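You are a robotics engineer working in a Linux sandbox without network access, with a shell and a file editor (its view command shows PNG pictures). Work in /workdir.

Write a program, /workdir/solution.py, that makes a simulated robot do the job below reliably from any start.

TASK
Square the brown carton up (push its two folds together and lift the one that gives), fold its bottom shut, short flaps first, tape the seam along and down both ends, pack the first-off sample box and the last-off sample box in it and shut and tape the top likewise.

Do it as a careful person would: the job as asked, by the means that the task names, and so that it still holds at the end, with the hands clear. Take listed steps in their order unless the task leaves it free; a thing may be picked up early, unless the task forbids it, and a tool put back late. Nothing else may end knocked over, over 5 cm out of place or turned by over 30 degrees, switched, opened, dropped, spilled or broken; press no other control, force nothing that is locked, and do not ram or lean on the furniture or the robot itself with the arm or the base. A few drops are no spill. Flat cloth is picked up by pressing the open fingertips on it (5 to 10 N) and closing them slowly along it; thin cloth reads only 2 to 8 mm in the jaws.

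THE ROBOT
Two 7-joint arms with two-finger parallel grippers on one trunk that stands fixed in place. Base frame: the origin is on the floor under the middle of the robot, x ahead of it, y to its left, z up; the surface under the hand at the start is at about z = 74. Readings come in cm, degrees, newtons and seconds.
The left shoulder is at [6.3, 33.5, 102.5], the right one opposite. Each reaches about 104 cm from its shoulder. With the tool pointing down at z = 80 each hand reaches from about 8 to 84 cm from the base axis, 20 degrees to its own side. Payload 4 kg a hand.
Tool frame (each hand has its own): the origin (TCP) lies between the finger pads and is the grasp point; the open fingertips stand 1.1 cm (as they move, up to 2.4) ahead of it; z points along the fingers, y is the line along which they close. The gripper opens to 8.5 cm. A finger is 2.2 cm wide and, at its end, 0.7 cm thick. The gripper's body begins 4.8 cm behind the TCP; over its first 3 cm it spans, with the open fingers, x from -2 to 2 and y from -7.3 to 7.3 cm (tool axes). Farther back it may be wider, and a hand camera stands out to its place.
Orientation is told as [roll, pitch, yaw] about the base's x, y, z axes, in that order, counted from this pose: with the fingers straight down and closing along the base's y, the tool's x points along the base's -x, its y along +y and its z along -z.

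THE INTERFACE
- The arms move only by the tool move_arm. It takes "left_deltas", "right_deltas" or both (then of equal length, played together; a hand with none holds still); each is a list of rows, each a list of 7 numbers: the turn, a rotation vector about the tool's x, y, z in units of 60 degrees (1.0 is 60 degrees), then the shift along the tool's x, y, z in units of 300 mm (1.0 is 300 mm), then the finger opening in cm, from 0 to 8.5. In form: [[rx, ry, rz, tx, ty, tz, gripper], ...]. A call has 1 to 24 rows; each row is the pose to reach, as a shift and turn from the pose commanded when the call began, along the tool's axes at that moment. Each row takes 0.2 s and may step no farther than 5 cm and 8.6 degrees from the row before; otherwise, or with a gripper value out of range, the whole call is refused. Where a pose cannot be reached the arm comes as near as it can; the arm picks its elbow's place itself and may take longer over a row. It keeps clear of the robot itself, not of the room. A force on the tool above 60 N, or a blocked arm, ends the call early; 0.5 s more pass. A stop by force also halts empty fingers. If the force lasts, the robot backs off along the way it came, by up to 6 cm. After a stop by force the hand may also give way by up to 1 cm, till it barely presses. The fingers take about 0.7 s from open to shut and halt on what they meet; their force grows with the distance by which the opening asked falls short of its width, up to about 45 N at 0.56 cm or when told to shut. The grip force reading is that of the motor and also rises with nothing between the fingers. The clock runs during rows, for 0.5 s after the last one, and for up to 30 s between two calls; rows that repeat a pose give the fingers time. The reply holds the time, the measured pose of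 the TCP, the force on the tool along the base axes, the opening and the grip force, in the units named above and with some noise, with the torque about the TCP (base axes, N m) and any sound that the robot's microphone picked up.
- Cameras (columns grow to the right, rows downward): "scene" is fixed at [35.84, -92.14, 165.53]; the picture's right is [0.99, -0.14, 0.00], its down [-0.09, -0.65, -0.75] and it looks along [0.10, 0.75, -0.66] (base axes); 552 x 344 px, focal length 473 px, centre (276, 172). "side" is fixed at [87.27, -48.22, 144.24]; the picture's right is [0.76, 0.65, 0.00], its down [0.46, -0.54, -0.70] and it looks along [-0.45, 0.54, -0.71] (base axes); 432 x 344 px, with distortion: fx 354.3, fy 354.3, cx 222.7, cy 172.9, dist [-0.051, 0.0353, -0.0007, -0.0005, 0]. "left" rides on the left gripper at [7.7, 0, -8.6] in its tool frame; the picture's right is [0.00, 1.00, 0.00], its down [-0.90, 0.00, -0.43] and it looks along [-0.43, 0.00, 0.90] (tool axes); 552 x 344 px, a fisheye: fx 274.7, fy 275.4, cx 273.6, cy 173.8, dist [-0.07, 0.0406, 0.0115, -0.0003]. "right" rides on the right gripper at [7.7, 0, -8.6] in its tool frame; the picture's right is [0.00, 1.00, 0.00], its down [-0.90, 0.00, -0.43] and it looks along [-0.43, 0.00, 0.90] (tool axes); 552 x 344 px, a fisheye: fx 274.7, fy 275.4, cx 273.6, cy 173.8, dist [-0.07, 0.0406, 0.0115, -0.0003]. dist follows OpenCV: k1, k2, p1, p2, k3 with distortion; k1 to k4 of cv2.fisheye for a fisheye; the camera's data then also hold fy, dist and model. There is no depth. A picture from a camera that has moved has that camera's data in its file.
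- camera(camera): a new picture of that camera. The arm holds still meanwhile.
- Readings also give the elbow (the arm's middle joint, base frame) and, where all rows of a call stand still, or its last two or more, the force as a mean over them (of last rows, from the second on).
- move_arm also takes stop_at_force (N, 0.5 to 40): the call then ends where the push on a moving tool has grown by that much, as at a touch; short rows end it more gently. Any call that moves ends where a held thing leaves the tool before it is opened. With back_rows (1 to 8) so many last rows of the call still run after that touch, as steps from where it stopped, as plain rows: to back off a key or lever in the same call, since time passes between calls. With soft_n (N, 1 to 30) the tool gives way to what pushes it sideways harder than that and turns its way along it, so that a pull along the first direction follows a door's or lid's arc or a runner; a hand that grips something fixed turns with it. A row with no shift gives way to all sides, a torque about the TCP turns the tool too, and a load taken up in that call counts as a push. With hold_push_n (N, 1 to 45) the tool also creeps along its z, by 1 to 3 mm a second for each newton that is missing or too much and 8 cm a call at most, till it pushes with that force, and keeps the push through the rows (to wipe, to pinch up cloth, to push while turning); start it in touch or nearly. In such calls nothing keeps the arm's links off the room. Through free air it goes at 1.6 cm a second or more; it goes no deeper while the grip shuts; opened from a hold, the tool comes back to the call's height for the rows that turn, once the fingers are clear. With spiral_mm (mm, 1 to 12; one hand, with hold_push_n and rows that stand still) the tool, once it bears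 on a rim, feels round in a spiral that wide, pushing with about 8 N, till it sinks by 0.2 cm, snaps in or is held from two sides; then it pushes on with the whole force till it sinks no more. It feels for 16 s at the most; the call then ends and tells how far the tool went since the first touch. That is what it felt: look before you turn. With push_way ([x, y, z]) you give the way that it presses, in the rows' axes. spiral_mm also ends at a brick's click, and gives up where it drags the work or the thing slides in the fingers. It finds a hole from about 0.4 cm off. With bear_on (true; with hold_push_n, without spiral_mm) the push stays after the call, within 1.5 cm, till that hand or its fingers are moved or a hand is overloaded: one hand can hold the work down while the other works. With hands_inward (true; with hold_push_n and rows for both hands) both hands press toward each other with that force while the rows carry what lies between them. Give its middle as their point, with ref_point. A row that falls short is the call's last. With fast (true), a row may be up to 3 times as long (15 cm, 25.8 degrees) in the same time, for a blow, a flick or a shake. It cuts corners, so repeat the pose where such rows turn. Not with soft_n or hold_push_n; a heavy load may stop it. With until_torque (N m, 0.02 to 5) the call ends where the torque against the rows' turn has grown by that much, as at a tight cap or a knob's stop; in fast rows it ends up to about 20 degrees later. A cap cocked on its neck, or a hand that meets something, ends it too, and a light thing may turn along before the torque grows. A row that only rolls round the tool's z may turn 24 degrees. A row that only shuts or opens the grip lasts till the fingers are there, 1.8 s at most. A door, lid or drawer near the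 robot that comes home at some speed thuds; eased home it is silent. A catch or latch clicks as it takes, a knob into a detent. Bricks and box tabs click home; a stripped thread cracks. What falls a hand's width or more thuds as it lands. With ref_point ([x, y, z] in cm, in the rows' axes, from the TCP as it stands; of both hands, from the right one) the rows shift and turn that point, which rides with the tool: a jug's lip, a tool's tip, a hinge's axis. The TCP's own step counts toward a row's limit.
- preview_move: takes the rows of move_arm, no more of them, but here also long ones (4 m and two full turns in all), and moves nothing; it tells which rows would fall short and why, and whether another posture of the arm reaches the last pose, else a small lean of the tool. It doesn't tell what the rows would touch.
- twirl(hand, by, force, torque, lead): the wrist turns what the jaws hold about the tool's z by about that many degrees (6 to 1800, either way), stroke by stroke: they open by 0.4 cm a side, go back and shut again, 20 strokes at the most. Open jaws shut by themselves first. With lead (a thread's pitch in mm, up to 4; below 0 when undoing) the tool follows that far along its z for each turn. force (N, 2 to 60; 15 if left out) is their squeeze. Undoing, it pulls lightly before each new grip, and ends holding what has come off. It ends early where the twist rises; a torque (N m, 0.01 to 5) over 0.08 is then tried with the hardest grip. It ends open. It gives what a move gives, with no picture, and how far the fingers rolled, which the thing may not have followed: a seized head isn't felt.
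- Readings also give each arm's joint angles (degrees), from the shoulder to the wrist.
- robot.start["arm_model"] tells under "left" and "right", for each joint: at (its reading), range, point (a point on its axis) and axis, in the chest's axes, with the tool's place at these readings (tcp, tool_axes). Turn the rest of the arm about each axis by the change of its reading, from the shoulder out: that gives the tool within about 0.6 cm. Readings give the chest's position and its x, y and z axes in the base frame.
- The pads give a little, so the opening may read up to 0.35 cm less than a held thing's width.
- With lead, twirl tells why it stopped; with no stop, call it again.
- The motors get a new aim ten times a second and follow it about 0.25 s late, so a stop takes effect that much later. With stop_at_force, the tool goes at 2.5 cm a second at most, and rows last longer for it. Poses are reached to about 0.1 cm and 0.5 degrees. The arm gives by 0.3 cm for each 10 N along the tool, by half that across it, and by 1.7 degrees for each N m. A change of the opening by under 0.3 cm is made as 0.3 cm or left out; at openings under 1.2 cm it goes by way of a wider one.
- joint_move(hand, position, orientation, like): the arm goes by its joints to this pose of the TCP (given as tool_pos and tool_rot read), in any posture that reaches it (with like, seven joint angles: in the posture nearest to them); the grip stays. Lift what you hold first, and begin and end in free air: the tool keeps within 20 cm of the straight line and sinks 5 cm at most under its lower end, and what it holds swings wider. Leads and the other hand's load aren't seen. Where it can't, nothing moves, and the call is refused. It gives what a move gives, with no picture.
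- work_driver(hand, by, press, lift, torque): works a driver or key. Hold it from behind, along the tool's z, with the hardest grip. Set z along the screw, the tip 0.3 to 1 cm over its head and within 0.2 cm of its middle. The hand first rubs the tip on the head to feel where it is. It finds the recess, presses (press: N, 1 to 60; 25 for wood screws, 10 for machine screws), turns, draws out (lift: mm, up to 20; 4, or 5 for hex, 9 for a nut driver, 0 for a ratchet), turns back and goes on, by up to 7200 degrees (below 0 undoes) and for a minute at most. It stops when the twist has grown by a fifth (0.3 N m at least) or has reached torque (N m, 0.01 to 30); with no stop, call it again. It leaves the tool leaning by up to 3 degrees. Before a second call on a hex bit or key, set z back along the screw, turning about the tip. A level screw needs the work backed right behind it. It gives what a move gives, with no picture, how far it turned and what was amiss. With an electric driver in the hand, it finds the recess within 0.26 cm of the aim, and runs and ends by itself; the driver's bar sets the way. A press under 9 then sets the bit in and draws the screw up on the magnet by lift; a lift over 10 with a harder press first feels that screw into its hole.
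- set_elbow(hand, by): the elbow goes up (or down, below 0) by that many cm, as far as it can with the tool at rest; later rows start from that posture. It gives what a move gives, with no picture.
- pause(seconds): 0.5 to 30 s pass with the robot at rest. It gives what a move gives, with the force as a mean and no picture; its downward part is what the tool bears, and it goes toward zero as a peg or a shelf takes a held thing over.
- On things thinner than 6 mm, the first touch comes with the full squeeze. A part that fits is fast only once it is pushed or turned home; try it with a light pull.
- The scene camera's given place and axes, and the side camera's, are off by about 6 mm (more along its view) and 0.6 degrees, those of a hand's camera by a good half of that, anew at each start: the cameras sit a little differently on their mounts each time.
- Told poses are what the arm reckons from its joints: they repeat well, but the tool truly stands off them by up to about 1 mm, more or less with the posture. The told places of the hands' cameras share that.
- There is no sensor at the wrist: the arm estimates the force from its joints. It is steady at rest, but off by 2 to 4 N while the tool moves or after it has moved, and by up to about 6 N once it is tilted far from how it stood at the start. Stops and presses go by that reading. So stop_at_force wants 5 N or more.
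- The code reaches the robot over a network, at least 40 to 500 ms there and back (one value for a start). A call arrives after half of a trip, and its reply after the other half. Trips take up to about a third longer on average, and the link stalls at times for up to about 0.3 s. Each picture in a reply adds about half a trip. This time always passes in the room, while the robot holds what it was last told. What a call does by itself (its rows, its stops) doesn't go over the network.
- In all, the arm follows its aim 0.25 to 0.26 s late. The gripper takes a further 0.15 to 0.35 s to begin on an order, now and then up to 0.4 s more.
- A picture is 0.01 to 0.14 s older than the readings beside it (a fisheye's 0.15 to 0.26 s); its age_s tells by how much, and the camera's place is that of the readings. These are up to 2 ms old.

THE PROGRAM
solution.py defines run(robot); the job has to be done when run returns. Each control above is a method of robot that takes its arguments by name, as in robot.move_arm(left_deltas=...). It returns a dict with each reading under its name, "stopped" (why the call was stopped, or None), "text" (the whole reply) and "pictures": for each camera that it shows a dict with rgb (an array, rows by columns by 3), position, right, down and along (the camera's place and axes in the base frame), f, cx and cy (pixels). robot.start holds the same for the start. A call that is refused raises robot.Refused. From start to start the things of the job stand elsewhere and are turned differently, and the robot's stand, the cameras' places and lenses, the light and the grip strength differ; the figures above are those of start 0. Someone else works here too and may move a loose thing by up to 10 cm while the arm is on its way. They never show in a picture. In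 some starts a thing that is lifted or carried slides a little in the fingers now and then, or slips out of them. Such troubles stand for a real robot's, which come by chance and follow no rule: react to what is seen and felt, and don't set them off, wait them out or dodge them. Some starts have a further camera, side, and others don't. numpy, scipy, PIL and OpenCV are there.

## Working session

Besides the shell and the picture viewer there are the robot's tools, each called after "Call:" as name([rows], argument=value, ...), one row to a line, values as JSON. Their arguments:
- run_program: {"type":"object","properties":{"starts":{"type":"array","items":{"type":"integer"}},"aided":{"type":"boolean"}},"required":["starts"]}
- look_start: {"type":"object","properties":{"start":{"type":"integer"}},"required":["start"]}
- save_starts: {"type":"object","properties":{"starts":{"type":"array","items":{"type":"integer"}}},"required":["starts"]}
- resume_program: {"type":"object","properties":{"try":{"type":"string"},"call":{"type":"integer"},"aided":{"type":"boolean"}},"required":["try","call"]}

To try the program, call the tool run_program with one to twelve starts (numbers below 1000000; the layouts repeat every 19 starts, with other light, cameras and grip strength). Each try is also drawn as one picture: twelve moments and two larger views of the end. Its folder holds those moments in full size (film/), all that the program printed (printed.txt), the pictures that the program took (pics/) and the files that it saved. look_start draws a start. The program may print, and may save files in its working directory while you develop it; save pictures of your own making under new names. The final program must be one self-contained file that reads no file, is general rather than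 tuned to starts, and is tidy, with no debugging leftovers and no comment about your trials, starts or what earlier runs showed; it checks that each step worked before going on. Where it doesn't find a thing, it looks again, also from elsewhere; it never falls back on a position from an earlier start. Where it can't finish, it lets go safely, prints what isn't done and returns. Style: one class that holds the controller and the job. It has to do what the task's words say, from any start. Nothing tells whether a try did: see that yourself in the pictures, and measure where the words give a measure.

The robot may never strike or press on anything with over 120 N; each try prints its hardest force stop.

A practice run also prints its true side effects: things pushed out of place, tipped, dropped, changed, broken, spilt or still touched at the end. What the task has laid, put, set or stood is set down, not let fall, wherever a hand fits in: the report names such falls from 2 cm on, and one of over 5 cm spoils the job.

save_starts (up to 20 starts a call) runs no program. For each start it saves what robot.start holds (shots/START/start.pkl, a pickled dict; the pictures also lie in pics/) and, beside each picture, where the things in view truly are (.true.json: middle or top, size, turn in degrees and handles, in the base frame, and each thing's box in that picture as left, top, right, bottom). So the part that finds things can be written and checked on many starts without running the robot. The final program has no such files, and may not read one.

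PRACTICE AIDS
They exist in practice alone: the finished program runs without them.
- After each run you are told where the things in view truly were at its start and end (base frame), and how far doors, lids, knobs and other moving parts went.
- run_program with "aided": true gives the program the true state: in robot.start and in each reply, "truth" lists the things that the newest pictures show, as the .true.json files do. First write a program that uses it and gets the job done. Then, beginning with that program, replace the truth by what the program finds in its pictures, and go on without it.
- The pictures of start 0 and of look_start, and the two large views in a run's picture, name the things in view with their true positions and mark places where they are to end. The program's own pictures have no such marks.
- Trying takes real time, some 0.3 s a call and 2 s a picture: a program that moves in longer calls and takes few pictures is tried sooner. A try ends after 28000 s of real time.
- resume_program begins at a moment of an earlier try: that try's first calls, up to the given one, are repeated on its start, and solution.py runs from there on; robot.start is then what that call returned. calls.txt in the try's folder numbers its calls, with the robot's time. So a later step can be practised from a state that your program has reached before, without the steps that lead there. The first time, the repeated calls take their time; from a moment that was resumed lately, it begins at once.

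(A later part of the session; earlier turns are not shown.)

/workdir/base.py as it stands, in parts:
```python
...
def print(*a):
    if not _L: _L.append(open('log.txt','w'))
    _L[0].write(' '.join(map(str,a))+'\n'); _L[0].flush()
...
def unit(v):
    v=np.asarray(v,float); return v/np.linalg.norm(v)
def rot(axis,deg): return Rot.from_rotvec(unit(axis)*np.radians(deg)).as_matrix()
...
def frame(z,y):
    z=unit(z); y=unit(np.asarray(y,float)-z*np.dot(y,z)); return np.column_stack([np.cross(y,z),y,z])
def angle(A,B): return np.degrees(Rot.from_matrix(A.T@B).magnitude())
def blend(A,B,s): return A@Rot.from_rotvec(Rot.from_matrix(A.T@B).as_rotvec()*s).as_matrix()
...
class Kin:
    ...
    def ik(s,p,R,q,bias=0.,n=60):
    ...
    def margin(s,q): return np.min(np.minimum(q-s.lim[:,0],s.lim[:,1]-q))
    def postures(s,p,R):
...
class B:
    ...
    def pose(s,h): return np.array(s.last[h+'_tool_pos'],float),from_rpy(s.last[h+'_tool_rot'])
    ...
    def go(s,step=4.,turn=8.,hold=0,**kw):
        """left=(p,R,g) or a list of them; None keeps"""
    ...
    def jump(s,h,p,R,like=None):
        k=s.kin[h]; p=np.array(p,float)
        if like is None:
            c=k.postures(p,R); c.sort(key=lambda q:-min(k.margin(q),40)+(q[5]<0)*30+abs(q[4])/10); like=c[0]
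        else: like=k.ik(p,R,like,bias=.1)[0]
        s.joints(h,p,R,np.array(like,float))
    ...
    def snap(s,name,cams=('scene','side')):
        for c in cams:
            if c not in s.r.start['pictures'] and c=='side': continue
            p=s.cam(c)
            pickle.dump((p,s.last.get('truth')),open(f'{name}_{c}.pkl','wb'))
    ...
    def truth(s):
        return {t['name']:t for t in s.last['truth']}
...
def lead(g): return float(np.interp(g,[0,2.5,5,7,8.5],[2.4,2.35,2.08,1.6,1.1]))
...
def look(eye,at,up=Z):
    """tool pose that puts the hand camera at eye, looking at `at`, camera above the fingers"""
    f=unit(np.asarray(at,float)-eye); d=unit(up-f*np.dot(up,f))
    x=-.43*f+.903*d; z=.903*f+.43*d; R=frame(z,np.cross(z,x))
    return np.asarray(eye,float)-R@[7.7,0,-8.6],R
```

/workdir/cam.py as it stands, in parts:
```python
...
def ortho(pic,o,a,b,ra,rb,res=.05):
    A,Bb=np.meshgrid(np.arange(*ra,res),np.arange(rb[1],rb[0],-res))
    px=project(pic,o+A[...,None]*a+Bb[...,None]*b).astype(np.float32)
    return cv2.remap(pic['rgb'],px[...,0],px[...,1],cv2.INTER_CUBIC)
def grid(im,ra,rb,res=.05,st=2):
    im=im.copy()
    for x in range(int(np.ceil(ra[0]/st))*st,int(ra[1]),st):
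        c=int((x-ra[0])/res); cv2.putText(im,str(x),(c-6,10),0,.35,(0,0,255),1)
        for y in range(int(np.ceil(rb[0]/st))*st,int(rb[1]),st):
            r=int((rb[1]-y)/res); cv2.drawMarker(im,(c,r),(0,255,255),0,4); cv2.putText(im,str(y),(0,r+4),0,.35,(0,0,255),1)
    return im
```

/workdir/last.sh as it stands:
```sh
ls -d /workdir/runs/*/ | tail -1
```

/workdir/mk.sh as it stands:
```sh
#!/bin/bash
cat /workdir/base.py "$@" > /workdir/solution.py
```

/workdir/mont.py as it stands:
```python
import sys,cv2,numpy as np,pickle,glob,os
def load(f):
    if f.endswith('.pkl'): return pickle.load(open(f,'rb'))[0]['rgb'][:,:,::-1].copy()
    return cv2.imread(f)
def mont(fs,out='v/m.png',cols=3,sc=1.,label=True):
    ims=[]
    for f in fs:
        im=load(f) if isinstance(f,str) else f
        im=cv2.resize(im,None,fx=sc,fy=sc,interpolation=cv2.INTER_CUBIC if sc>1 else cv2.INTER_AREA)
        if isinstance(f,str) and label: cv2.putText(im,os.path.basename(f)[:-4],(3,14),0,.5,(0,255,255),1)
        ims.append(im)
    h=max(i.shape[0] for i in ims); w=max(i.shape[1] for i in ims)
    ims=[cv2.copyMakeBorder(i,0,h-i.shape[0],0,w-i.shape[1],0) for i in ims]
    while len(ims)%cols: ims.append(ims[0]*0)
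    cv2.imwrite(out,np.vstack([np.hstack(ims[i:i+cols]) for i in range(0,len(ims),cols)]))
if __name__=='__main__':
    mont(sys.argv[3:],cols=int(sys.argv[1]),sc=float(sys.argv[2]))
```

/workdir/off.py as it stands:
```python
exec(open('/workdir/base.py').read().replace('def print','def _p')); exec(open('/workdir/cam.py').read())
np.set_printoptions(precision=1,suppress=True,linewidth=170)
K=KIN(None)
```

```bash
cd /workdir && d=$(./last.sh); echo $d; cut -c1-330 $d/log.txt | sed 's/|C.*//' ; python3 mont.py 3 1 $d/*_left.pkl
```

```text
/workdir/runs/014_start3/
jump left [ 36.  49.  -6.  83. -63.  29. -82.] [35.4, 49.2, -6.3, 82.5, -62.4, 29.2, -83.3] None
a t22 |r 54.2,-39.9,100.1 F 0,0,-9 g2.2 
     M [1.03, 0.32, 0.07] 27.9 [ 58.15 -39.92  80.05] [{'name': 'red tape gun', 'centre': [57.9, -39.7, 95.0], 'size': [30.7, 12.5, 5.8], 'yaw': 4.0, 'tilt': 91, 'foot_top_z': [78.4, 111.6], 'handles': [[53.1, -39.9, 103.2]]}]
   >> stopped in row 7 (right hand): the force on the tool changed by as much as was asked; the commanded pose now lies on the row's line, as far along as the tool got
touch t26 |r 54.2,-40.0,95.3 F 2,1,-5 g2.2 
     M [0.63, 0.26, 0.29] 27.5 [ 58.   -40.09  75.24] [{'name': 'red tape gun', 'centre': [57.9, -39.9, 90.2], 'size': [30.7, 12.5, 5.8], 'yaw': 3.0, 'tilt': 91, 'foot_top_z': [73.6, 106.8], 'handles': [[53.1, -40.1, 98.4]]}]
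75.24000911758951
57 t27 |r 53.2,-40.0,95.3 F 3,2,-2 g2.2 
     M [0.88, 0.07, 0.26] 27.5 [ 57.22 -39.99  75.26] [{'name': 'red tape gun', 'centre': [57.0, -39.9, 90.2], 'size': [30.7, 12.5, 5.8], 'yaw': 4.0, 'tilt': 91, 'foot_top_z': [73.6, 106.9], 'handles': [[52.1, -40.1, 98.4]]}]
55 t28 |r 51.2,-40.0,95.2 F 3,1,1 g2.2 
     M [0.86, -0.14, 0.27] 27.7 [ 55.31 -40.04  75.23] [{'name': 'red tape gun', 'centre': [55.0, -39.9, 90.2], 'size': [30.7, 12.5, 5.8], 'yaw': 3.0, 'tilt': 91, 'foot_top_z': [73.6, 106.9], 'handles': [[50.0, -40.1, 98.4]]}]
52 t30 |r 48.1,-40.0,95.2 F 1,3,-0 g2.2 
     M [0.96, -0.1, -0.03] 28.5 [ 52.22 -40.04  75.22] [{'name': 'red tape gun', 'centre': [51.9, -39.9, 90.2], 'size': [30.7, 12.5, 5.8], 'yaw': 3.0, 'tilt': 91, 'foot_top_z': [73.6, 106.9], 'handles': [[46.9, -40.0, 98.4]]}]
48 t31 |r 44.2,-39.9,95.2 F 4,0,-0 g2.2 
     M [0.9, -0.2, 0.39] 27.5 [ 48.29 -39.95  75.23] [{'name': 'red tape gun', 'centre': [48.0, -39.8, 90.2], 'size': [30.7, 12.5, 5.8], 'yaw': 3.0, 'tilt': 91, 'foot_top_z': [73.6, 106.9], 'handles': [[43.0, -40.0, 98.3]]}]
44 t33 |r 40.2,-39.9,95.2 F 2,1,2 g2.2 
     M [0.66, -0.24, 0.25] 27.5 [ 44.32 -39.94  75.23] [{'name': 'red tape gun', 'centre': [44.0, -39.7, 90.2], 'size': [30.7, 12.5, 5.8], 'yaw': 3.0, 'tilt': 91, 'foot_top_z': [73.6, 106.8], 'handles': [[39.0, -39.9, 98.3]]}]
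t0 t34 |r 47.2,-39.9,95.4 F 0,0,1 g2.2 
     M [0.64, 0.42, 0.03] 27.9 [ 43.89 -39.92  75.22] [{'name': 'red tape gun', 'centre': [48.9, -39.8, 89.4], 'size': [30.7, 12.5, 5.8], 'yaw': 93.0, 'tilt': 91, 'foot_top_z': [74.0, 104.8], 'handles': [[47.2, -39.9, 98.7]]}]
t15 t36 |r 52.4,-40.0,93.7 F 0,0,-4 g2.2 
     M [0.78, 0.53, 0.09] 27.7 [ 43.86 -40.    75.1 ] [{'name': 'red tape gun', 'centre': [52.4, -39.9, 87.4], 'size': [30.7, 12.5, 5.8], 'yaw': 179.0, 'tilt': 90, 'foot_top_z': [70.9, 103.9], 'handles': [[53.3, -40.0, 96.9]]}]
t25 t37 |r 55.5,-40.0,91.9 F 0,0,-2 g2.2 
     M [0.2, 0.36, -0.05] 27.5 [ 43.86 -39.97  75.09] [{'name': 'red tape gun', 'centre': [54.4, -40.0, 85.8], 'size': [30.7, 12.5, 5.8], 'yaw': 179.0, 'tilt': 90, 'foot_top_z': [69.2, 102.3], 'handles': [[56.9, -40.0, 94.9]]}]
t32 t38 |r 57.4,-40.0,90.4 F 0,1,-4 g2.2 
     M [0.65, 0.25, 0.01] 27.7 [ 43.94 -39.97  75.07] [{'name': 'red tape gun', 'centre': [55.7, -40.0, 84.4], 'size': [30.7, 12.5, 5.8], 'yaw': 179.0, 'tilt': 90, 'foot_top_z': [68.1, 100.7], 'handles': [[59.3, -40.0, 93.2]]}]
t38 t39 |r 59.0,-40.0,88.9 F 1,1,-6 g2.2 
     M [0.77, 0.22, 0.1] 28.0 [ 43.97 -39.9   75.08] [{'name': 'red tape gun', 'centre': [56.6, -39.9, 83.2], 'size': [30.7, 12.5, 5.8], 'yaw': 179.0, 'tilt': 90, 'foot_top_z': [67.3, 99.1], 'handles': [[61.1, -40.0, 91.6]]}]
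pull t41 |r 56.0,-40.1,90.1 F 4,2,-9 g2.2 
     M [1.19, 0.01, 0.35] 27.8 [ 41.02 -39.92  76.15] [{'name': 'red tape gun', 'centre': [53.7, -40.0, 84.3], 'size': [30.7, 12.5, 5.8], 'yaw': 179.0, 'tilt': 90, 'foot_top_z': [68.4, 100.2], 'handles': [[58.1, -40.1, 92.7]]}]
pull t45 |r 47.7,-40.0,99.5 F 3,1,-7 g2.2 
     M [0.82, 0.14, 0.37] 27.9 [ 40.93 -39.88  80.25] [{'name': 'red tape gun', 'centre': [48.3, -39.9, 93.3], 'size': [30.7, 12.5, 5.8], 'yaw': 177.0, 'tilt': 90, 'foot_top_z': [77.1, 109.5], 'handles': [[48.3, -40.0, 102.8]]}]
```

View /workdir/v/m.png

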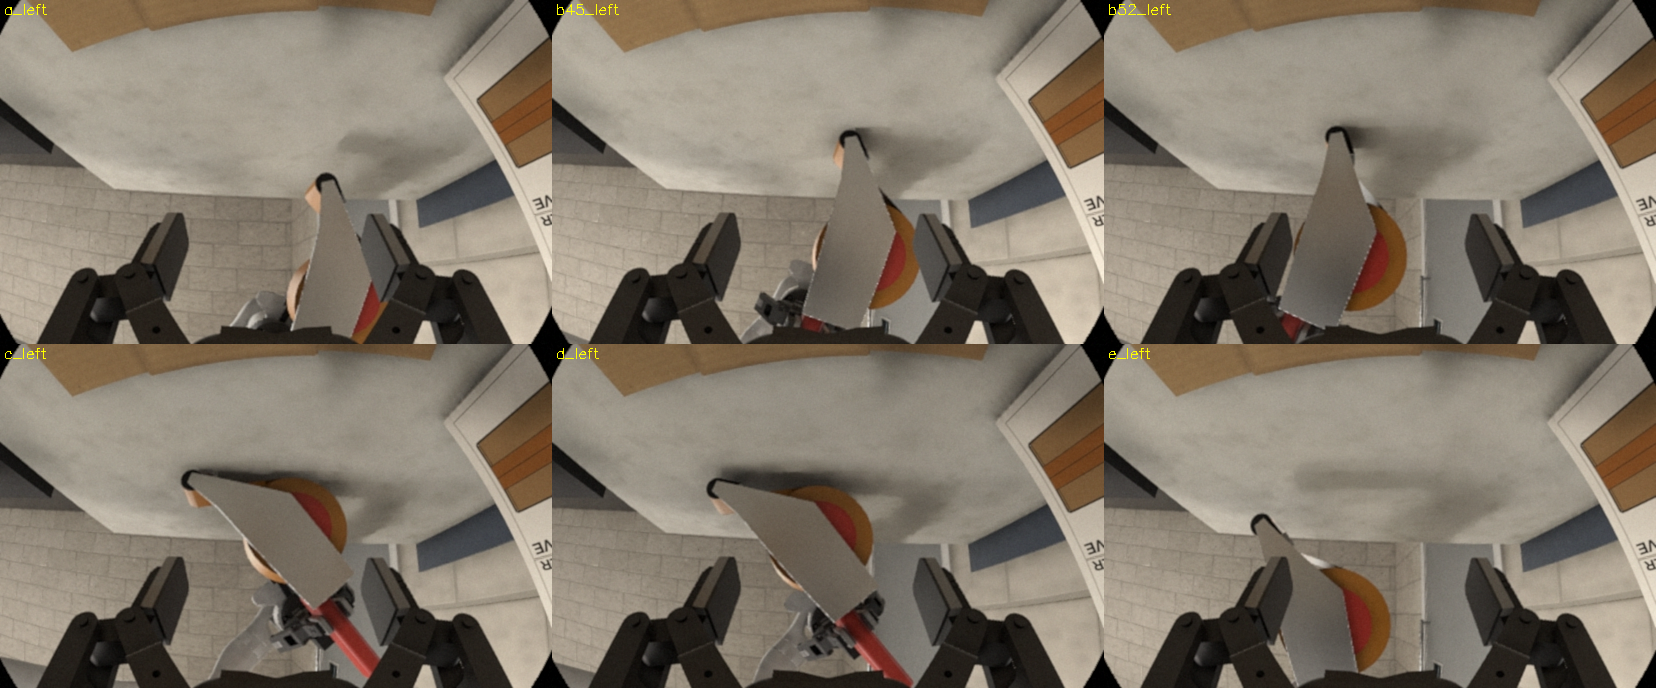

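```bash
cd /workdir && cat > t7.py <<'EOF'
exec(open('off.py').read())
from mont import mont
ims=[]
for n,x,z in (('a',58,80),('b45',55,75),('c',44,75),('e',41,80)):
    pic=pickle.load(open(f'runs/014_start3/{n}_left.pkl','rb'))[0]
    ra=(x-7,x+9); rb=(z-3,z+10)
    im=ortho(pic,np.array([0,-37.3,0.]),X,Z,ra,rb,.025)[:,:,::-1]
    ims.append(grid(np.ascontiguousarray(im),ra,rb,.025))
mont(ims,cols=2)
EOF
python3 t7.py
```

```text
(no output)
```

View /workdir/v/m.png

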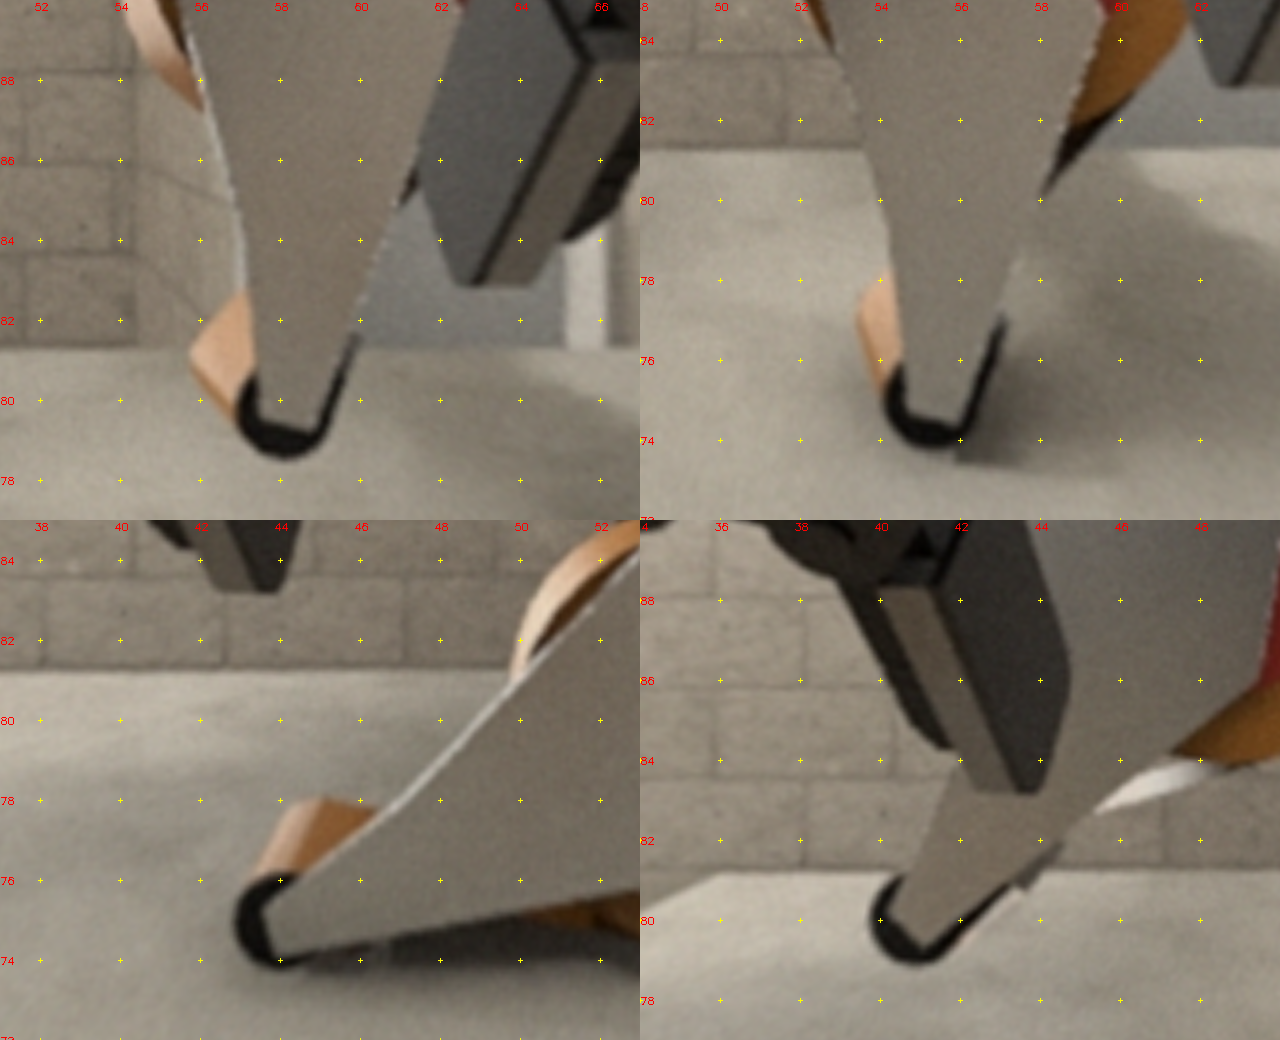

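```bash
cd /workdir && cat > e8.py <<'EOF'
def run(robot):
    b=B(robot)
    G=np.array([42.8,-39.1,76.9]); a=rot(Z,19)@X; bb=np.cross(Z,a)
    R=frame(-Z,-bb); p=G-6*a-1.76*bb
    Rg=R.T@np.column_stack([a,bb,Z]); rl=R.T@(G+14.15*a-5.05*bb-p)
    s=-X; c=np.cross(Z,s)
    def gun(at,t):
        t=np.radians(t); A=-Z*np.cos(t)+s*np.sin(t); Q=np.column_stack([A,np.cross(c,A),c])@Rg.T
        return np.array(at)-Q@rl,Q
    y=-14
    b.grip['right']=0
    b.jump('left',*look(np.array([50,10,90.]),[50,y,76],-Z),like=[41,52,2,70,-50,41,-98])
    b.go(right=[gun([55,y,80],-10)])
    def say(t):
        b.say(t,['right']); print('     M',b.last['right_moment'],b.last['right_grasp_force'],np.round(b.pose('right')[0]+b.pose('right')[1]@rl,2),[(t['name'],t['centre'],t.get('tilt')) for n,t in b.truth().items() if 'tape' in n])
    b.snap('a',['left']); say('a')
    b.go(right=gun([55,y,77.5],-10),step=2)
    b.go(right=gun([55,y,75],-10),step=.3,stop_at_force=8); say('touch')
    z=(b.pose('right')[0]+b.pose('right')[1]@rl)[2]; print(z)
    for x in (54,52,49,46,43):
        b.go(right=gun([x,y,z-.3],-10),step=1); say(x)
        if x in(52,46): b.snap(f'b{100-x}',['left'])
    for t in (0,15,25,32,38):
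        b.go(right=gun([43,y,z-.2],t),turn=4); say(f't{t}')
    b.snap('c',['left'])
    b.go(right=gun([41,y,z+1],38),step=.5); say('pull'); b.snap('d',['left'])
    b.go(right=gun([41,y,z+5],10),step=1); say('pull'); b.snap('e',['left'])
EOF
./mk.sh e8.py
```

```text
(no output)
```

Call:
resume_program(try="runs/013_start3", call=6, aided=true)

```text
start 3: the program ran to its end; ended at 48 s after 22 calls; force stops 0; side effects: sample tape gun is still touched; picture: runs/015_start3/film.png
truly, at the start (base frame, cm): brown carton middle [43.5, 1.8, 74.2], turned -79.0 degrees; first-off sample box middle [33.0, 26.8, 77.4], turned 150.0 degrees; brown carton inside top [39.1, 0.9, 81.3], turned -79.0 degrees; last-off sample box middle [54.5, 23.0, 77.4], turned 91.0 degrees; brown carton back wall middle [46.2, -11.9, 75.1], turned to 178.0 degrees (shut 90.0, open 0.0); brown carton back bottom flap middle [37.8, -13.6, 75.1], turned to 0.0 degrees (shut 90.0, open 0.0); brown carton right wall middle [46.8, -14.9, 74.4], turned to 2.0 degrees (shut 90.0, open 0.0); brown carton back top flap middle [54.7, -10.2, 75.1], turned to 0.0 degrees (shut 90.0, open 0.0); brown carton right bottom flap middle [38.7, -16.5, 74.4], turned to -0.0 degrees (shut 90.0, open 0.0); brown carton right top flap middle [54.9, -13.2, 74.4], turned to -0.0 degrees (shut 90.0, open 0.0); brown carton left wall middle [42.9, 4.8, 74.8], turned to 2.0 degrees (shut 90.0, open 0.0); brown carton front bottom flap middle [35.0, 0.1, 74.2], turned to 0.0 degrees (shut 90.0, open 0.0); brown carton left bottom flap middle [34.8, 3.1, 74.8], turned to 0.0 degrees (shut 90.0, open 0.0); brown carton front top flap middle [51.9, 3.5, 74.2], turned to 0.0 degrees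 (shut 90.0, open 0.0); brown carton left top flap middle [51.0, 6.4, 74.8], turned to 0.0 degrees (shut 90.0, open 0.0); leaflet middle [75.4, -3.9, 87.3], turned -91.0 degrees
truly, at the end (base frame, cm): brown carton middle [43.5, 1.8, 74.2], turned -79.0 degrees; first-off sample box middle [33.0, 26.8, 77.4], turned 150.0 degrees; brown carton inside top [39.1, 0.9, 81.3], turned -79.0 degrees; last-off sample box middle [54.5, 23.0, 77.4], turned 91.0 degrees; red tape gun middle [48.4, -13.8, 94.1], turned 174.0 degrees; brown carton front top flap middle [51.9, 3.5, 74.2], turned to -0.0 degrees (shut 90.0, open 0.0); brown carton left top flap middle [51.0, 6.4, 74.8], turned to 0.0 degrees (shut 90.0, open 0.0); brown carton left wall middle [42.9, 4.8, 74.8], turned to 2.0 degrees (shut 90.0, open 0.0); brown carton back top flap middle [54.7, -10.2, 75.0], turned to 0.4 degrees (shut 90.0, open 0.0); brown carton back wall middle [46.2, -11.9, 75.1], turned to 178.0 degrees (shut 90.0, open 0.0); brown carton right top flap middle [54.9, -13.2, 74.4], turned to 0.0 degrees (shut 90.0, open 0.0); brown carton right wall middle [46.8, -14.9, 74.4], turned to 2.0 degrees (shut 90.0, open 0.0); brown carton front bottom flap middle [35.0, 0.1, 74.2], turned to -0.0 degrees (shut 90.0, open 0.0); brown carton left bottom flap middle [34.8, 3.1, 74.8], turned to 0.0 degrees (shut 90.0, open 0.0); brown carton back bottom flap middle [37.8, -13.6, 75.1], turned to 0.0 degrees (shut 90.0, open 0.0); brown carton right bottom flap middle [38.7, -16.5, 74.4], turned to 0.0 degrees (shut 90.0, open 0.0)
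truly, parts that move: brown carton back wall turns from 90 (shut) to 0 (open) degrees: 178 at the start, 178 to 178 on the way, 178 at the end; brown carton back bottom flap turns from 90 (shut) to 0 (open) degrees: 0 at the start, 0 to 0 on the way, 0 at the end; brown carton right wall turns from 90 (shut) to 0 (open) degrees: 2 at the start, 2 to 2 on the way, 2 at the end; brown carton back top flap turns from 90 (shut) to 0 (open) degrees: 0 at the start, 0 to 0.5 on the way, 0.4 at the end; brown carton right bottom flap turns from 90 (shut) to 0 (open) degrees: -0 at the start, -0 to -0 on the way, 0 at the end; brown carton right top flap turns from 90 (shut) to 0 (open) degrees: -0 at the start, -0 to -0 on the way, 0 at the end; brown carton left wall turns from 90 (shut) to 0 (open) degrees: 2 at the start, 2 to 2 on the way, 2 at the end; brown carton front bottom flap turns from 90 (shut) to 0 (open) degrees: 0 at the start, 0 to 0 on the way, -0 at the end
```

```bash
cd /workdir && d=$(./last.sh); echo $d; cut -c1-330 $d/log.txt | sed 's/ B [-0-9].*//' ; python3 mont.py 3 1 $d/*_left.pkl
```

```text
/workdir/runs/015_start3/
jump left [ 20.  38.  -1.  99. -51.  42. -72.] [19.2, 37.6, -2.3, 99.7, -50.4, 41.1, -72.3] None
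a t26 |r 54.8,-14.1,100.3 F 3,0,-7 g2.2 |C 43.5,1.8,74.2 y-79.0 t0 W2.0
     M [0.76, 0.26, 0.38] 28.0 [ 55.13 -14.24  79.92] [('red tape gun', [57.6, -14.0, 94.7], 91)]
   >> stopped in row 8 (right hand): the force on the tool changed by as much as was asked; the commanded pose now lies on the row's line, as far along as the tool got
touch t29 |r 54.9,-14.1,96.6 F 1,2,-6 g2.2 |C 43.5,1.8,74.5 y-79.0 t2 W2.0
     M [0.87, 0.3, 0.17] 28.0 [ 55.07 -14.2   76.18] [('red tape gun', [57.6, -14.0, 91.0], 91)]
76.18454593025953
54 t30 |r 53.7,-14.0,96.6 F 3,0,-1 g2.2 |C 43.5,1.8,74.5 y-79.0 t2 W2.0
     M [1.06, 0.14, 0.36] 27.8 [ 54.17 -13.93  76.18] [('red tape gun', [56.5, -13.8, 91.0], 91)]
52 t31 |r 51.8,-13.9,96.6 F 4,-1,3 g2.2 |C 43.5,1.8,74.5 y-79.0 t2 W2.0
     M [0.88, 0.0, 0.34] 27.6 [ 52.28 -13.81  76.22] [('red tape gun', [54.6, -13.8, 91.0], 92)]
49 t33 |r 48.7,-14.0,96.7 F 4,-1,3 g2.2 |C 43.5,1.8,74.5 y-79.0 t2 W2.0
     M [0.97, 0.02, 0.42] 27.7 [ 49.24 -13.86  76.24] [('red tape gun', [51.6, -13.8, 91.0], 92)]
46 t34 |r 45.8,-13.9,96.7 F 3,-2,1 g2.2 |C 43.5,1.8,74.5 y-79.0 t2 W2.0
     M [1.1, 0.03, 0.33] 27.5 [ 46.24 -13.8   76.25] [('red tape gun', [48.6, -13.7, 91.1], 92)]
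43 t36 |r 42.8,-13.9,96.7 F 4,-1,5 g2.2 |C 43.5,1.8,74.5 y-79.0 t2 W2.0
     M [1.09, -0.11, 0.48] 27.6 [ 43.33 -13.76  76.28] [('red tape gun', [45.6, -13.7, 91.1], 92)]
t0 t37 |r 46.4,-13.9,96.4 F 1,-0,0 g2.2 |C 43.5,1.8,74.5 y-79.0 t2 W2.0
     M [0.87, 0.37, 0.03] 28.1 [ 42.99 -13.85  76.26] [('red tape gun', [48.0, -13.8, 90.4], 92)]
t15 t38 |r 51.4,-13.9,94.7 F 1,-1,2 g2.2 |C 43.5,1.8,74.5 y-79.0 t2 W2.0
     M [0.37, 0.68, 0.27] 27.7 [ 42.77 -13.92  76.18] [('red tape gun', [51.4, -13.8, 88.4], 91)]
t25 t40 |r 54.5,-14.0,92.9 F 0,-2,-2 g2.2 |C 43.5,1.8,74.5 y-79.0 t2 W2.0
     M [0.78, 0.64, 0.18] 27.8 [ 42.88 -13.97  76.13] [('red tape gun', [53.5, -13.8, 86.7], 91)]
t32 t41 |r 56.5,-13.9,91.4 F -1,1,-2 g2.2 |C 43.5,1.8,74.5 y-79.0 t2 W2.0
     M [0.82, 0.55, -0.25] 27.9 [ 42.93 -13.92  76.11] [('red tape gun', [54.6, -13.8, 85.4], 91)]
t38 t42 |r 58.0,-14.0,89.9 F 0,1,-4 g2.2 |C 43.5,1.8,74.5 y-79.0 t2 W2.0
     M [0.86, 0.42, 0.1] 27.6 [ 42.95 -14.04  76.08] [('red tape gun', [55.6, -13.8, 84.1], 91)]
pull t45 |r 56.0,-13.9,91.0 F 2,0,-6 g2.2 |C 43.5,1.8,74.2 y-79.0 t0 W2.0
     M [0.63, -0.08, 0.26] 28.0 [ 41.03 -13.93  77.09] [('red tape gun', [53.6, -13.7, 85.2], 91)]
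pull t48 |r 47.7,-13.9,100.4 F 1,-1,-8 g2.2 |C 43.5,1.8,74.2 y-79.0 t0 W2.0
     M [1.04, 0.22, 0.14] 28.1 [ 40.94 -13.93  81.12] [('red tape gun', [48.4, -13.7, 94.2], 91)]
```

View /workdir/v/m.png

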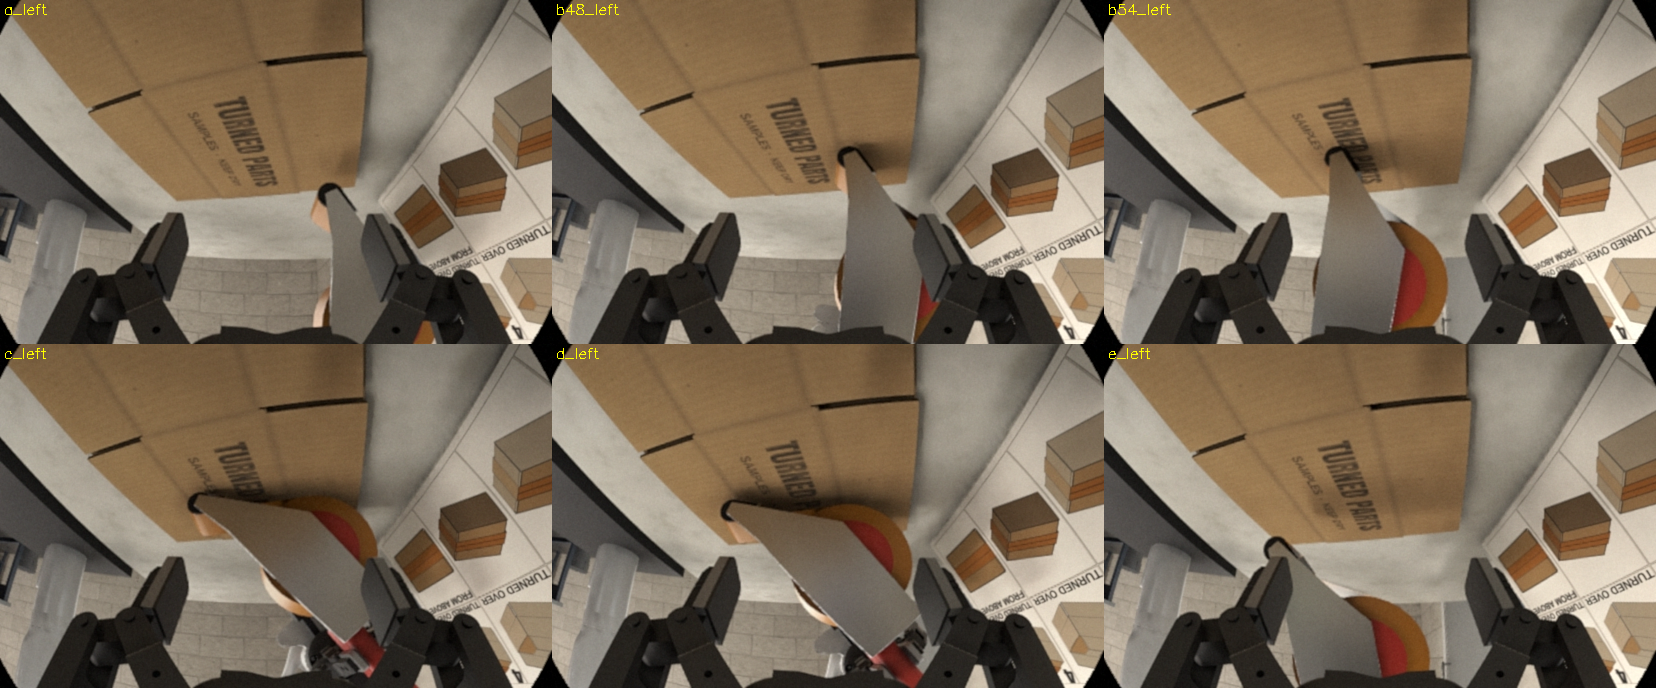

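```bash
cd /workdir && ls runs/*/*.pkl | grep -v 01[45] | tr '\n' ' '; cat e5.py; ls v
```

```text
runs/002_start0/cart2_right.pkl runs/002_start0/cart_right.pkl runs/002_start0/gun1_right.pkl runs/002_start0/gun2_right.pkl runs/002_start0/gun3_right.pkl runs/002_start0/gun4_right.pkl runs/002_start0/gun5_right.pkl runs/002_start0/leaf2_left.pkl runs/002_start0/leaf3_left.pkl runs/002_start0/leaf_left.pkl runs/003_start0/a_scene.pkl runs/003_start0/a_side.pkl runs/003_start0/b10_scene.pkl runs/003_start0/b10_side.pkl runs/003_start0/b30_scene.pkl runs/003_start0/b30_side.pkl runs/003_start0/b90_scene.pkl runs/003_start0/b90_side.pkl runs/003_start0/c_scene.pkl runs/003_start0/c_side.pkl runs/004_start3/a_side.pkl runs/004_start3/b_side.pkl runs/005_start3/a_side.pkl runs/005_start3/b_scene.pkl runs/005_start3/b_side.pkl runs/006_start3/a_side.pkl runs/006_start3/b_side.pkl runs/008_start3/b_side.pkl runs/008_start3/c_side.pkl runs/010_start3/b_side.pkl runs/010_start3/c_side.pkl runs/011_start3/b2_side.pkl runs/011_start3/b_side.pkl runs/011_start3/c_side.pkl runs/012_start3/pre_right.pkl def run(robot):
    b=B(robot); T=b.truth()
    c=np.array(T['brown carton']['centre']); c[2]=74
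    a=np.radians(T['brown carton']['yaw']); u=np.array([np.cos(a),np.sin(a),0]); v=np.cross(Z,u)
    P=lambda a,bb,z: c+a*u+bb*v+z*Z
    g=5.; zl=-.05
    def lean(side,deg):
        z=-Z*np.cos(np.radians(deg))-side*u*np.sin(np.radians(deg))
        return frame(z,-v*side)   # camera outside
    def at(R,p): return p-R[:,2]*lead(g)+R[:,0]*1.1+Z*max(0,-2.2*R[2,0])
    RL=lean(-1,0); RR=lean(1,0)
    b.jump('left',at(RL,P(-12,0,16)),RL); b.jump('right',at(RR,P(25,0,16)),RR); b.grip={'left':g,'right':g}
    W=lambda: b.truth()['brown carton left wall']['now']
    for l,r,lift in [(4,-4,1.5),(4,-9,1.5),(8,-4,1.5),(1,-4,1.5),(6,-6,2.5),(4,1,1.5),(4,-4,.7),(4,-4,1.5)]:
        RL=lean(-1,l); RR=lean(1,r)
        c=np.array(b.truth()['brown carton']['centre']); c[2]=74
        b.go(left=[(at(RL,P(-11,0,3)),RL),(at(RL,P(-11,0,zl)),),(at(RL,P(-9.6,0,zl)),)],right=[(at(RR,P(25,0,3)),RR),(at(RR,P(25,0,.15)),),(at(RR,P(23.5,0,.15)),)],step=1.5)
        w0=W(); F=0
        for d in np.arange(.9,3.1,.3):
            b.go(left=(at(RL,P(-10.1+d,0,zl)),),right=(at(RR,P(24-d-lift**2/68,0,.15+lift)),),step=1)
            if W()>w0+.8: break
            F=(b.force('left')@u,b.force('right')@u,b.force('left')[2])
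        tl=[np.degrees(np.arcsin(b.pose(h)[1][:,2]@u))*s for h,s in(('left',1),('right',-1))]
        print((l,r,lift),'w0',w0,'d %.1f'%d,'F',np.round(F),'lean',np.round(tl,1),b.angs()[:42])
        b.go(left=[(at(RL,P(-10,0,.15)),),(at(RL,P(-11,0,zl)),)],right=[(at(RR,P(24,0,.15+lift)),),(at(RR,P(24,0,.3)),),(at(RR,P(25,0,.3)),)],step=1)
        if W()>2.15:
            RR=lean(1,0)
            b.go(right=[(at(RR,P(25,0,7)),RR),(at(RR,P(10,0,7)),),(at(RR,P(10,0,3)),),(at(RR,P(10,0,1.6)),)],step=3)
            z=1.6
            while W()>2.1 and z>.5:
                z-=max(.04,(W()-2)*.2); b.go(right=(at(RR,P(10,0,z)),))
            b.go(right=[(at(RR,P(10,0,4)),),(at(RR,P(25,0,4)),)])
all0.png
all1.png
m.png
s0_left.png
s0_right.png
s0_scene.png
s0_side.png
```

```bash
cd /workdir && cat > t7.py <<'EOF'
exec(open('off.py').read())
from mont import mont
ims=[]
for n in ('gun1','gun2','gun3','gun4','gun5'):
    pic,T=pickle.load(open(f'runs/002_start0/{n}_right.pkl','rb'))
    G=np.array([49.1,-38.5,76.9]); t=[t for t in json.load(open('shots/0/pics/000_scene.true.json'))['things'] if 'tape' in t['name']][0]
    a=rot(Z,t['yaw'])@X; b=np.cross(Z,a)
    ra=(5,19); rb=(-10,4)
    print(n,((pic['position']-G)@np.column_stack([a,b,Z])))
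    im=ortho(pic,G+2.4*Z,a,b,ra,rb,.028)[:,:,::-1]
    ims.append(grid(np.ascontiguousarray(im),ra,rb,.028))
mont(ims,cols=3)
EOF
python3 t7.py
```

```text
gun1 [-6.4  2.3 23.8]
gun2 [ 4.   2.1 19.5]
gun3 [-10.7   1.   19.5]
gun4 [ 8.7 16.3 13.7]
gun5 [-7.2 -9.7 18.7]
```

View /workdir/v/m.png

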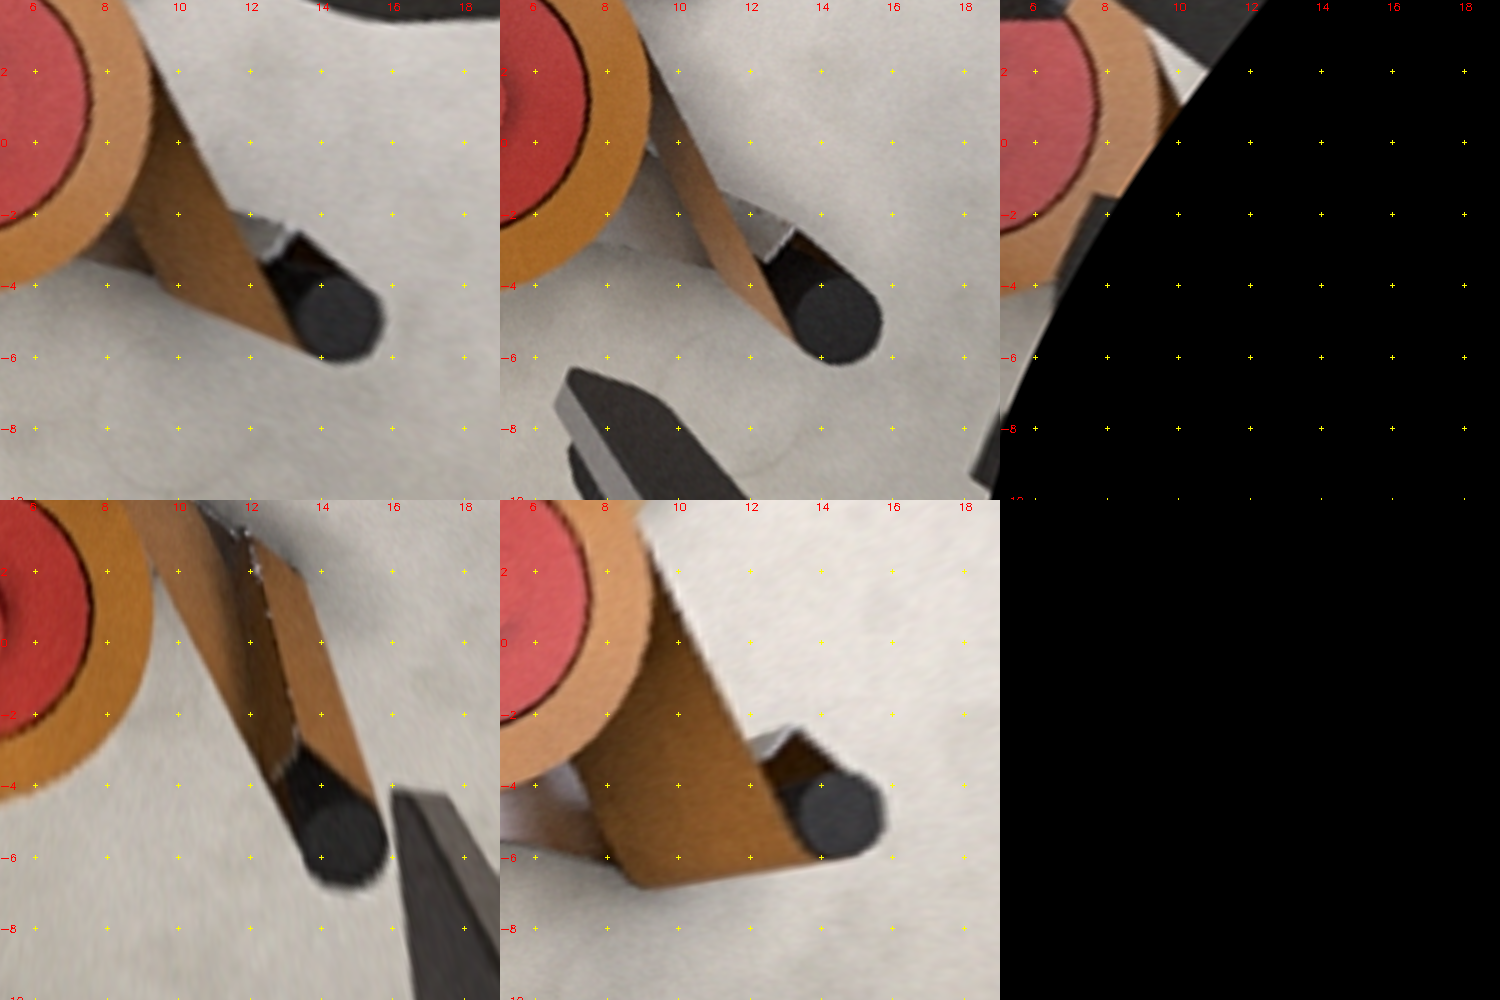

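```bash
cd /workdir
cat >> base.py <<'EOF'

LOC={'front bottom flap':(0,-5.05,-7),'front top flap':(0,5.05,-7),'back bottom flap':(0,-5.05,7),'back top flap':(0,5.05,7),
 'left bottom flap':(-10,-5.05,0),'left top flap':(-10,5.05,0),'right bottom flap':(10,-5.05,0),'right top flap':(10,5.05,0),'right wall':(10,0,-7),'back wall':(10,0,7),'left wall':(-10,0,7)}
def carton(b):
    T=b.truth(); A=[];P=[]
    for n,l in LOC.items():
        if 'brown carton '+n in T: A.append(l); P.append(T['brown carton '+n]['pivot'])
    A=np.array(A,float); P=np.array(P); r,e=Rot.align_vectors(P-P.mean(0),A-A.mean(0)); M=r.as_matrix()
    o=P.mean(0)-M@A.mean(0)
    print('   carton',o.round(1),'u',M[:,0].round(2),'v',M[:,1].round(2),'e %.2f n%d'%(e/len(A)**.5,len(A)))
    return o,M
def track(k,poses,q):
    m=99
    for (p0,A,*_),(p1,Bq,*_) in zip([poses[0]]+poses,poses):
        n=int(max(np.linalg.norm(p1-p0)/8,angle(A,Bq)/20))+1
        for s in np.linspace(0,1,n+1)[1:]:
            q,e=k.ik(p0+(p1-p0)*s,blend(A,Bq,s),q,bias=.05,n=20); m=min(m,k.margin(q) if e<.01 else -100*e)
    return m,q
def best(k,poses):
    c=[(track(k,poses,q)[0],q) for q in k.postures(*poses[0][:2])]
    m,q=max(c,key=lambda c:min(c[0],30)-(c[1][5]<0)*15-abs(c[1][4])/20)
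    print('   posture',k.h,round(m),q.round()); return q
def squeeze(side,at,u,psi,gap,g=6.,gam=32):
    """hand on the end wall at side (+1 = along u); psi = lean about u"""
    w=side*u*np.cos(np.radians(gam))+np.sin(np.radians(gam))*(rot(u,psi)@Z)
    R=frame(-w,np.cross(u,w)); R=R if R[2,0]>0 else R*[-1,-1,1]
    return at+side*u*(10.35+gap)-R[:,2]*lead(g)-R[:,0]*1.1,R,g
EOF
cat > e9.py <<'EOF'
def run(robot):
    b=B(robot); o,M=carton(b); u=unit(M[:,0]*[1,1,0]); v=np.cross(Z,u)
    S={'left':-1,'right':1}
    at=o+1.5*Z; p0=35
    o2=np.array([45,0,74+12.05]); u2=-Y; v2=np.cross(Z,u2)
    def pose(h,s,lift,gap=-.35):
        Q=rot(Z,s*np.degrees(np.arcsin(np.cross(u,u2)[2])))@rot(u,-90*s)
        p,R,g=squeeze(S[h],at,u,p0,gap)
        return o+(o2-o)*np.array([s,s,0])+Z*lift+Q@(p-o),Q@R,g
    need=lambda s: 12.05*np.sin(np.radians(90*s))+7.35*np.cos(np.radians(90*s))-7.35
    way={h:[pose(h,0,12,3),pose(h,0,0,2.5),pose(h,0,0),pose(h,0,1.5)]+[pose(h,s,need(s)+1.5) for s in np.linspace(0,1,7)[1:]] for h in H}
    b.grip={'left':6.,'right':6.}
    b.go(right=(b.cmd['right'][0]+5*Z-6*Y,))
    for h in H: b.jump(h,*way[h][0][:2],like=best(b.kin[h],way[h]))
    b.go(**{h:way[h][1] for h in H}); b.say('near')
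    b.go(**{h:pose(h,0,0,.3) for h in H},step=1.5); b.say('near')
    b.go(**{h:way[h][2] for h in H},step=.3,hold=2); b.say('squeeze')
    b.go(**{h:way[h][3:] for h in H},step=2,turn=6); b.say('turned'); carton(b)
    b.go(**{h:pose(h,1,need(1)+.05) for h in H},step=.5); b.say('down'); b.snap('a',['side'])
    b.go(**{h:[pose(h,1,need(1)+.05,.5),pose(h,1,need(1)+1,3)] for h in H},step=1); b.say('off'); o,M=carton(b)
    u=unit(M[:,0]*[1,1,0]); top=o+5.05*Z
    def finger(side,th,r=4.5,lean=20):
        t=np.radians(th); z=-Z*np.cos(np.radians(lean))-side*u*np.sin(np.radians(lean))
        R=frame(z,np.cross(u,z)); R=R if R[:,0]@u*side>0 else R*[-1,-1,1]
        d=Z*np.cos(t)-side*u*np.sin(t); n=side*u*np.cos(t)+Z*np.sin(t)
        c=top+side*10*u+r*d+.35*n
        return c-z*2.4-R[:,0]*1.1*(1 if R[:,0]@n<0 else -1),R,0.
    way={h:[(finger(S[h],0)[0]+S[h]*u*3+8*Z,*finger(S[h],0)[1:])]+[finger(S[h],t) for t in (-15,0,30,60,90,130)] for h in H}
    b.go(**{h:(b.cmd[h][0]+10*Z+S[h]*4*u,None,0) for h in H})
    for h in H: b.jump(h,*way[h][0][:2],like=best(b.kin[h],way[h]))
    b.go(**{h:way[h][1] for h in H})
    for ths in [(0,15,30),(45,60,75,90),(75,60,45,30,15),(30,45,60,75,90,105,120),(130,),(110,90,75,60)]:
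        b.go(**{h:[finger(S[h],t) for t in ths] for h in H},step=1); b.say(ths[-1])
    b.go(**{h:(b.cmd[h][0]+8*Z,) for h in H}); carton(b)
    b.snap('b',['side','left'])
EOF
./mk.sh e9.py
```

```text
(no output)
```

Call:
resume_program(try="runs/011_start3", call=37, aided=true)

```text
start 3: the program ran to its end; ended at 138 s after 21 calls; force stops 1, the hardest at 63 N; side effects: none; picture: runs/016_start3/film.png
truly, at the start (base frame, cm): brown carton middle [43.5, 1.8, 74.2], turned -79.0 degrees; first-off sample box middle [33.0, 26.8, 77.4], turned 150.0 degrees; brown carton inside top [39.1, 0.9, 81.3], turned -79.0 degrees; last-off sample box middle [54.5, 23.0, 77.4], turned 91.0 degrees; brown carton back wall middle [46.2, -11.9, 75.1], turned to 178.0 degrees (shut 90.0, open 0.0); brown carton back bottom flap middle [37.8, -13.6, 75.1], turned to 0.0 degrees (shut 90.0, open 0.0); brown carton right wall middle [46.8, -14.9, 74.4], turned to 2.0 degrees (shut 90.0, open 0.0); brown carton back top flap middle [54.7, -10.2, 75.1], turned to 0.0 degrees (shut 90.0, open 0.0); brown carton right bottom flap middle [38.7, -16.5, 74.4], turned to -0.0 degrees (shut 90.0, open 0.0); brown carton right top flap middle [54.9, -13.2, 74.4], turned to -0.0 degrees (shut 90.0, open 0.0); brown carton left wall middle [42.9, 4.8, 74.8], turned to 2.0 degrees (shut 90.0, open 0.0); brown carton front bottom flap middle [35.0, 0.1, 74.2], turned to 0.0 degrees (shut 90.0, open 0.0); brown carton left bottom flap middle [34.8, 3.1, 74.8], turned to 0.0 degrees (shut 90.0, open 0.0); brown carton front top flap middle [51.9, 3.5, 74.2], turned to 0.0 degrees (shut 90.0, open 0.0); brown carton left top flap middle [51.0, 6.4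, 74.8], turned to 0.0 degrees (shut 90.0, open 0.0); leaflet middle [75.4, -3.9, 87.3], turned -91.0 degrees
truly, at the end (base frame, cm): brown carton middle [37.8, 0.1, 86.1], turned -90.0 degrees; first-off sample box middle [33.0, 26.8, 77.4], turned 150.0 degrees; brown carton inside top [45.0, 0.2, 90.6], turned -90.0 degrees; last-off sample box middle [54.6, 23.0, 77.4], turned 92.0 degrees; brown carton left bottom flap middle [44.9, 7.1, 92.6], turned to 60.6 degrees (shut 90.0, open 0.0); brown carton right bottom flap middle [45.0, -7.1, 92.6], turned to 60.2 degrees (shut 90.0, open 0.0); brown carton front bottom flap middle [37.8, 0.1, 94.8], turned to 0.4 degrees (shut 90.0, open 0.0); brown carton back bottom flap middle [52.1, -0.2, 94.8], turned to 0.0 degrees (shut 90.0, open 0.0); brown carton left wall middle [45.0, 10.2, 86.1], turned to 88.5 degrees (shut 90.0, open 0.0); brown carton right wall middle [45.0, -10.2, 86.1], turned to 88.5 degrees (shut 90.0, open 0.0); brown carton back wall middle [52.1, -0.2, 86.1], turned to 91.5 degrees (shut 90.0, open 0.0); brown carton left top flap middle [45.0, 10.2, 77.9], turned to 0.1 degrees (shut 90.0, open 0.0); brown carton right top flap middle [45.0, -10.2, 77.9], turned to -0.0 degrees (shut 90.0, open 0.0); brown carton front top flap middle [37.8, 0.1, 77.5], turned to 0.9 degrees (shut 90.0, open 0.0); brown carton back top flap middle [52.1, -0.2, 77.5], turned to 0.8 degrees (shut 90.0, open 0.0); leaflet middle [75.4, -3.9, 87.3], turned -91.0 degrees
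truly, parts that move: brown carton back wall turns from 90 (shut) to 0 (open) degrees: 178 at the start, 45 to 178 on the way, 91.5 at the end; brown carton back bottom flap turns from 90 (shut) to 0 (open) degrees: 0 at the start, 0 to 0 on the way, 0 at the end; brown carton right wall turns from 90 (shut) to 0 (open) degrees: 2 at the start, 2 to 135 on the way, 88.5 at the end; brown carton back top flap turns from 90 (shut) to 0 (open) degrees: 0 at the start, 0 to 1 on the way, 0.8 at the end; brown carton right bottom flap turns from 90 (shut) to 0 (open) degrees: -0 at the start, -0 to 118 on the way, 60.2 at the end; brown carton right top flap turns from 90 (shut) to 0 (open) degrees: -0 at the start, -0 to -0 on the way, -0 at the end; brown carton left wall turns from 90 (shut) to 0 (open) degrees: 2 at the start, 2 to 135 on the way, 88.5 at the end; brown carton front bottom flap turns from 90 (shut) to 0 (open) degrees: 0 at the start, 0 to 0.4 on the way, 0.4 at the end
```

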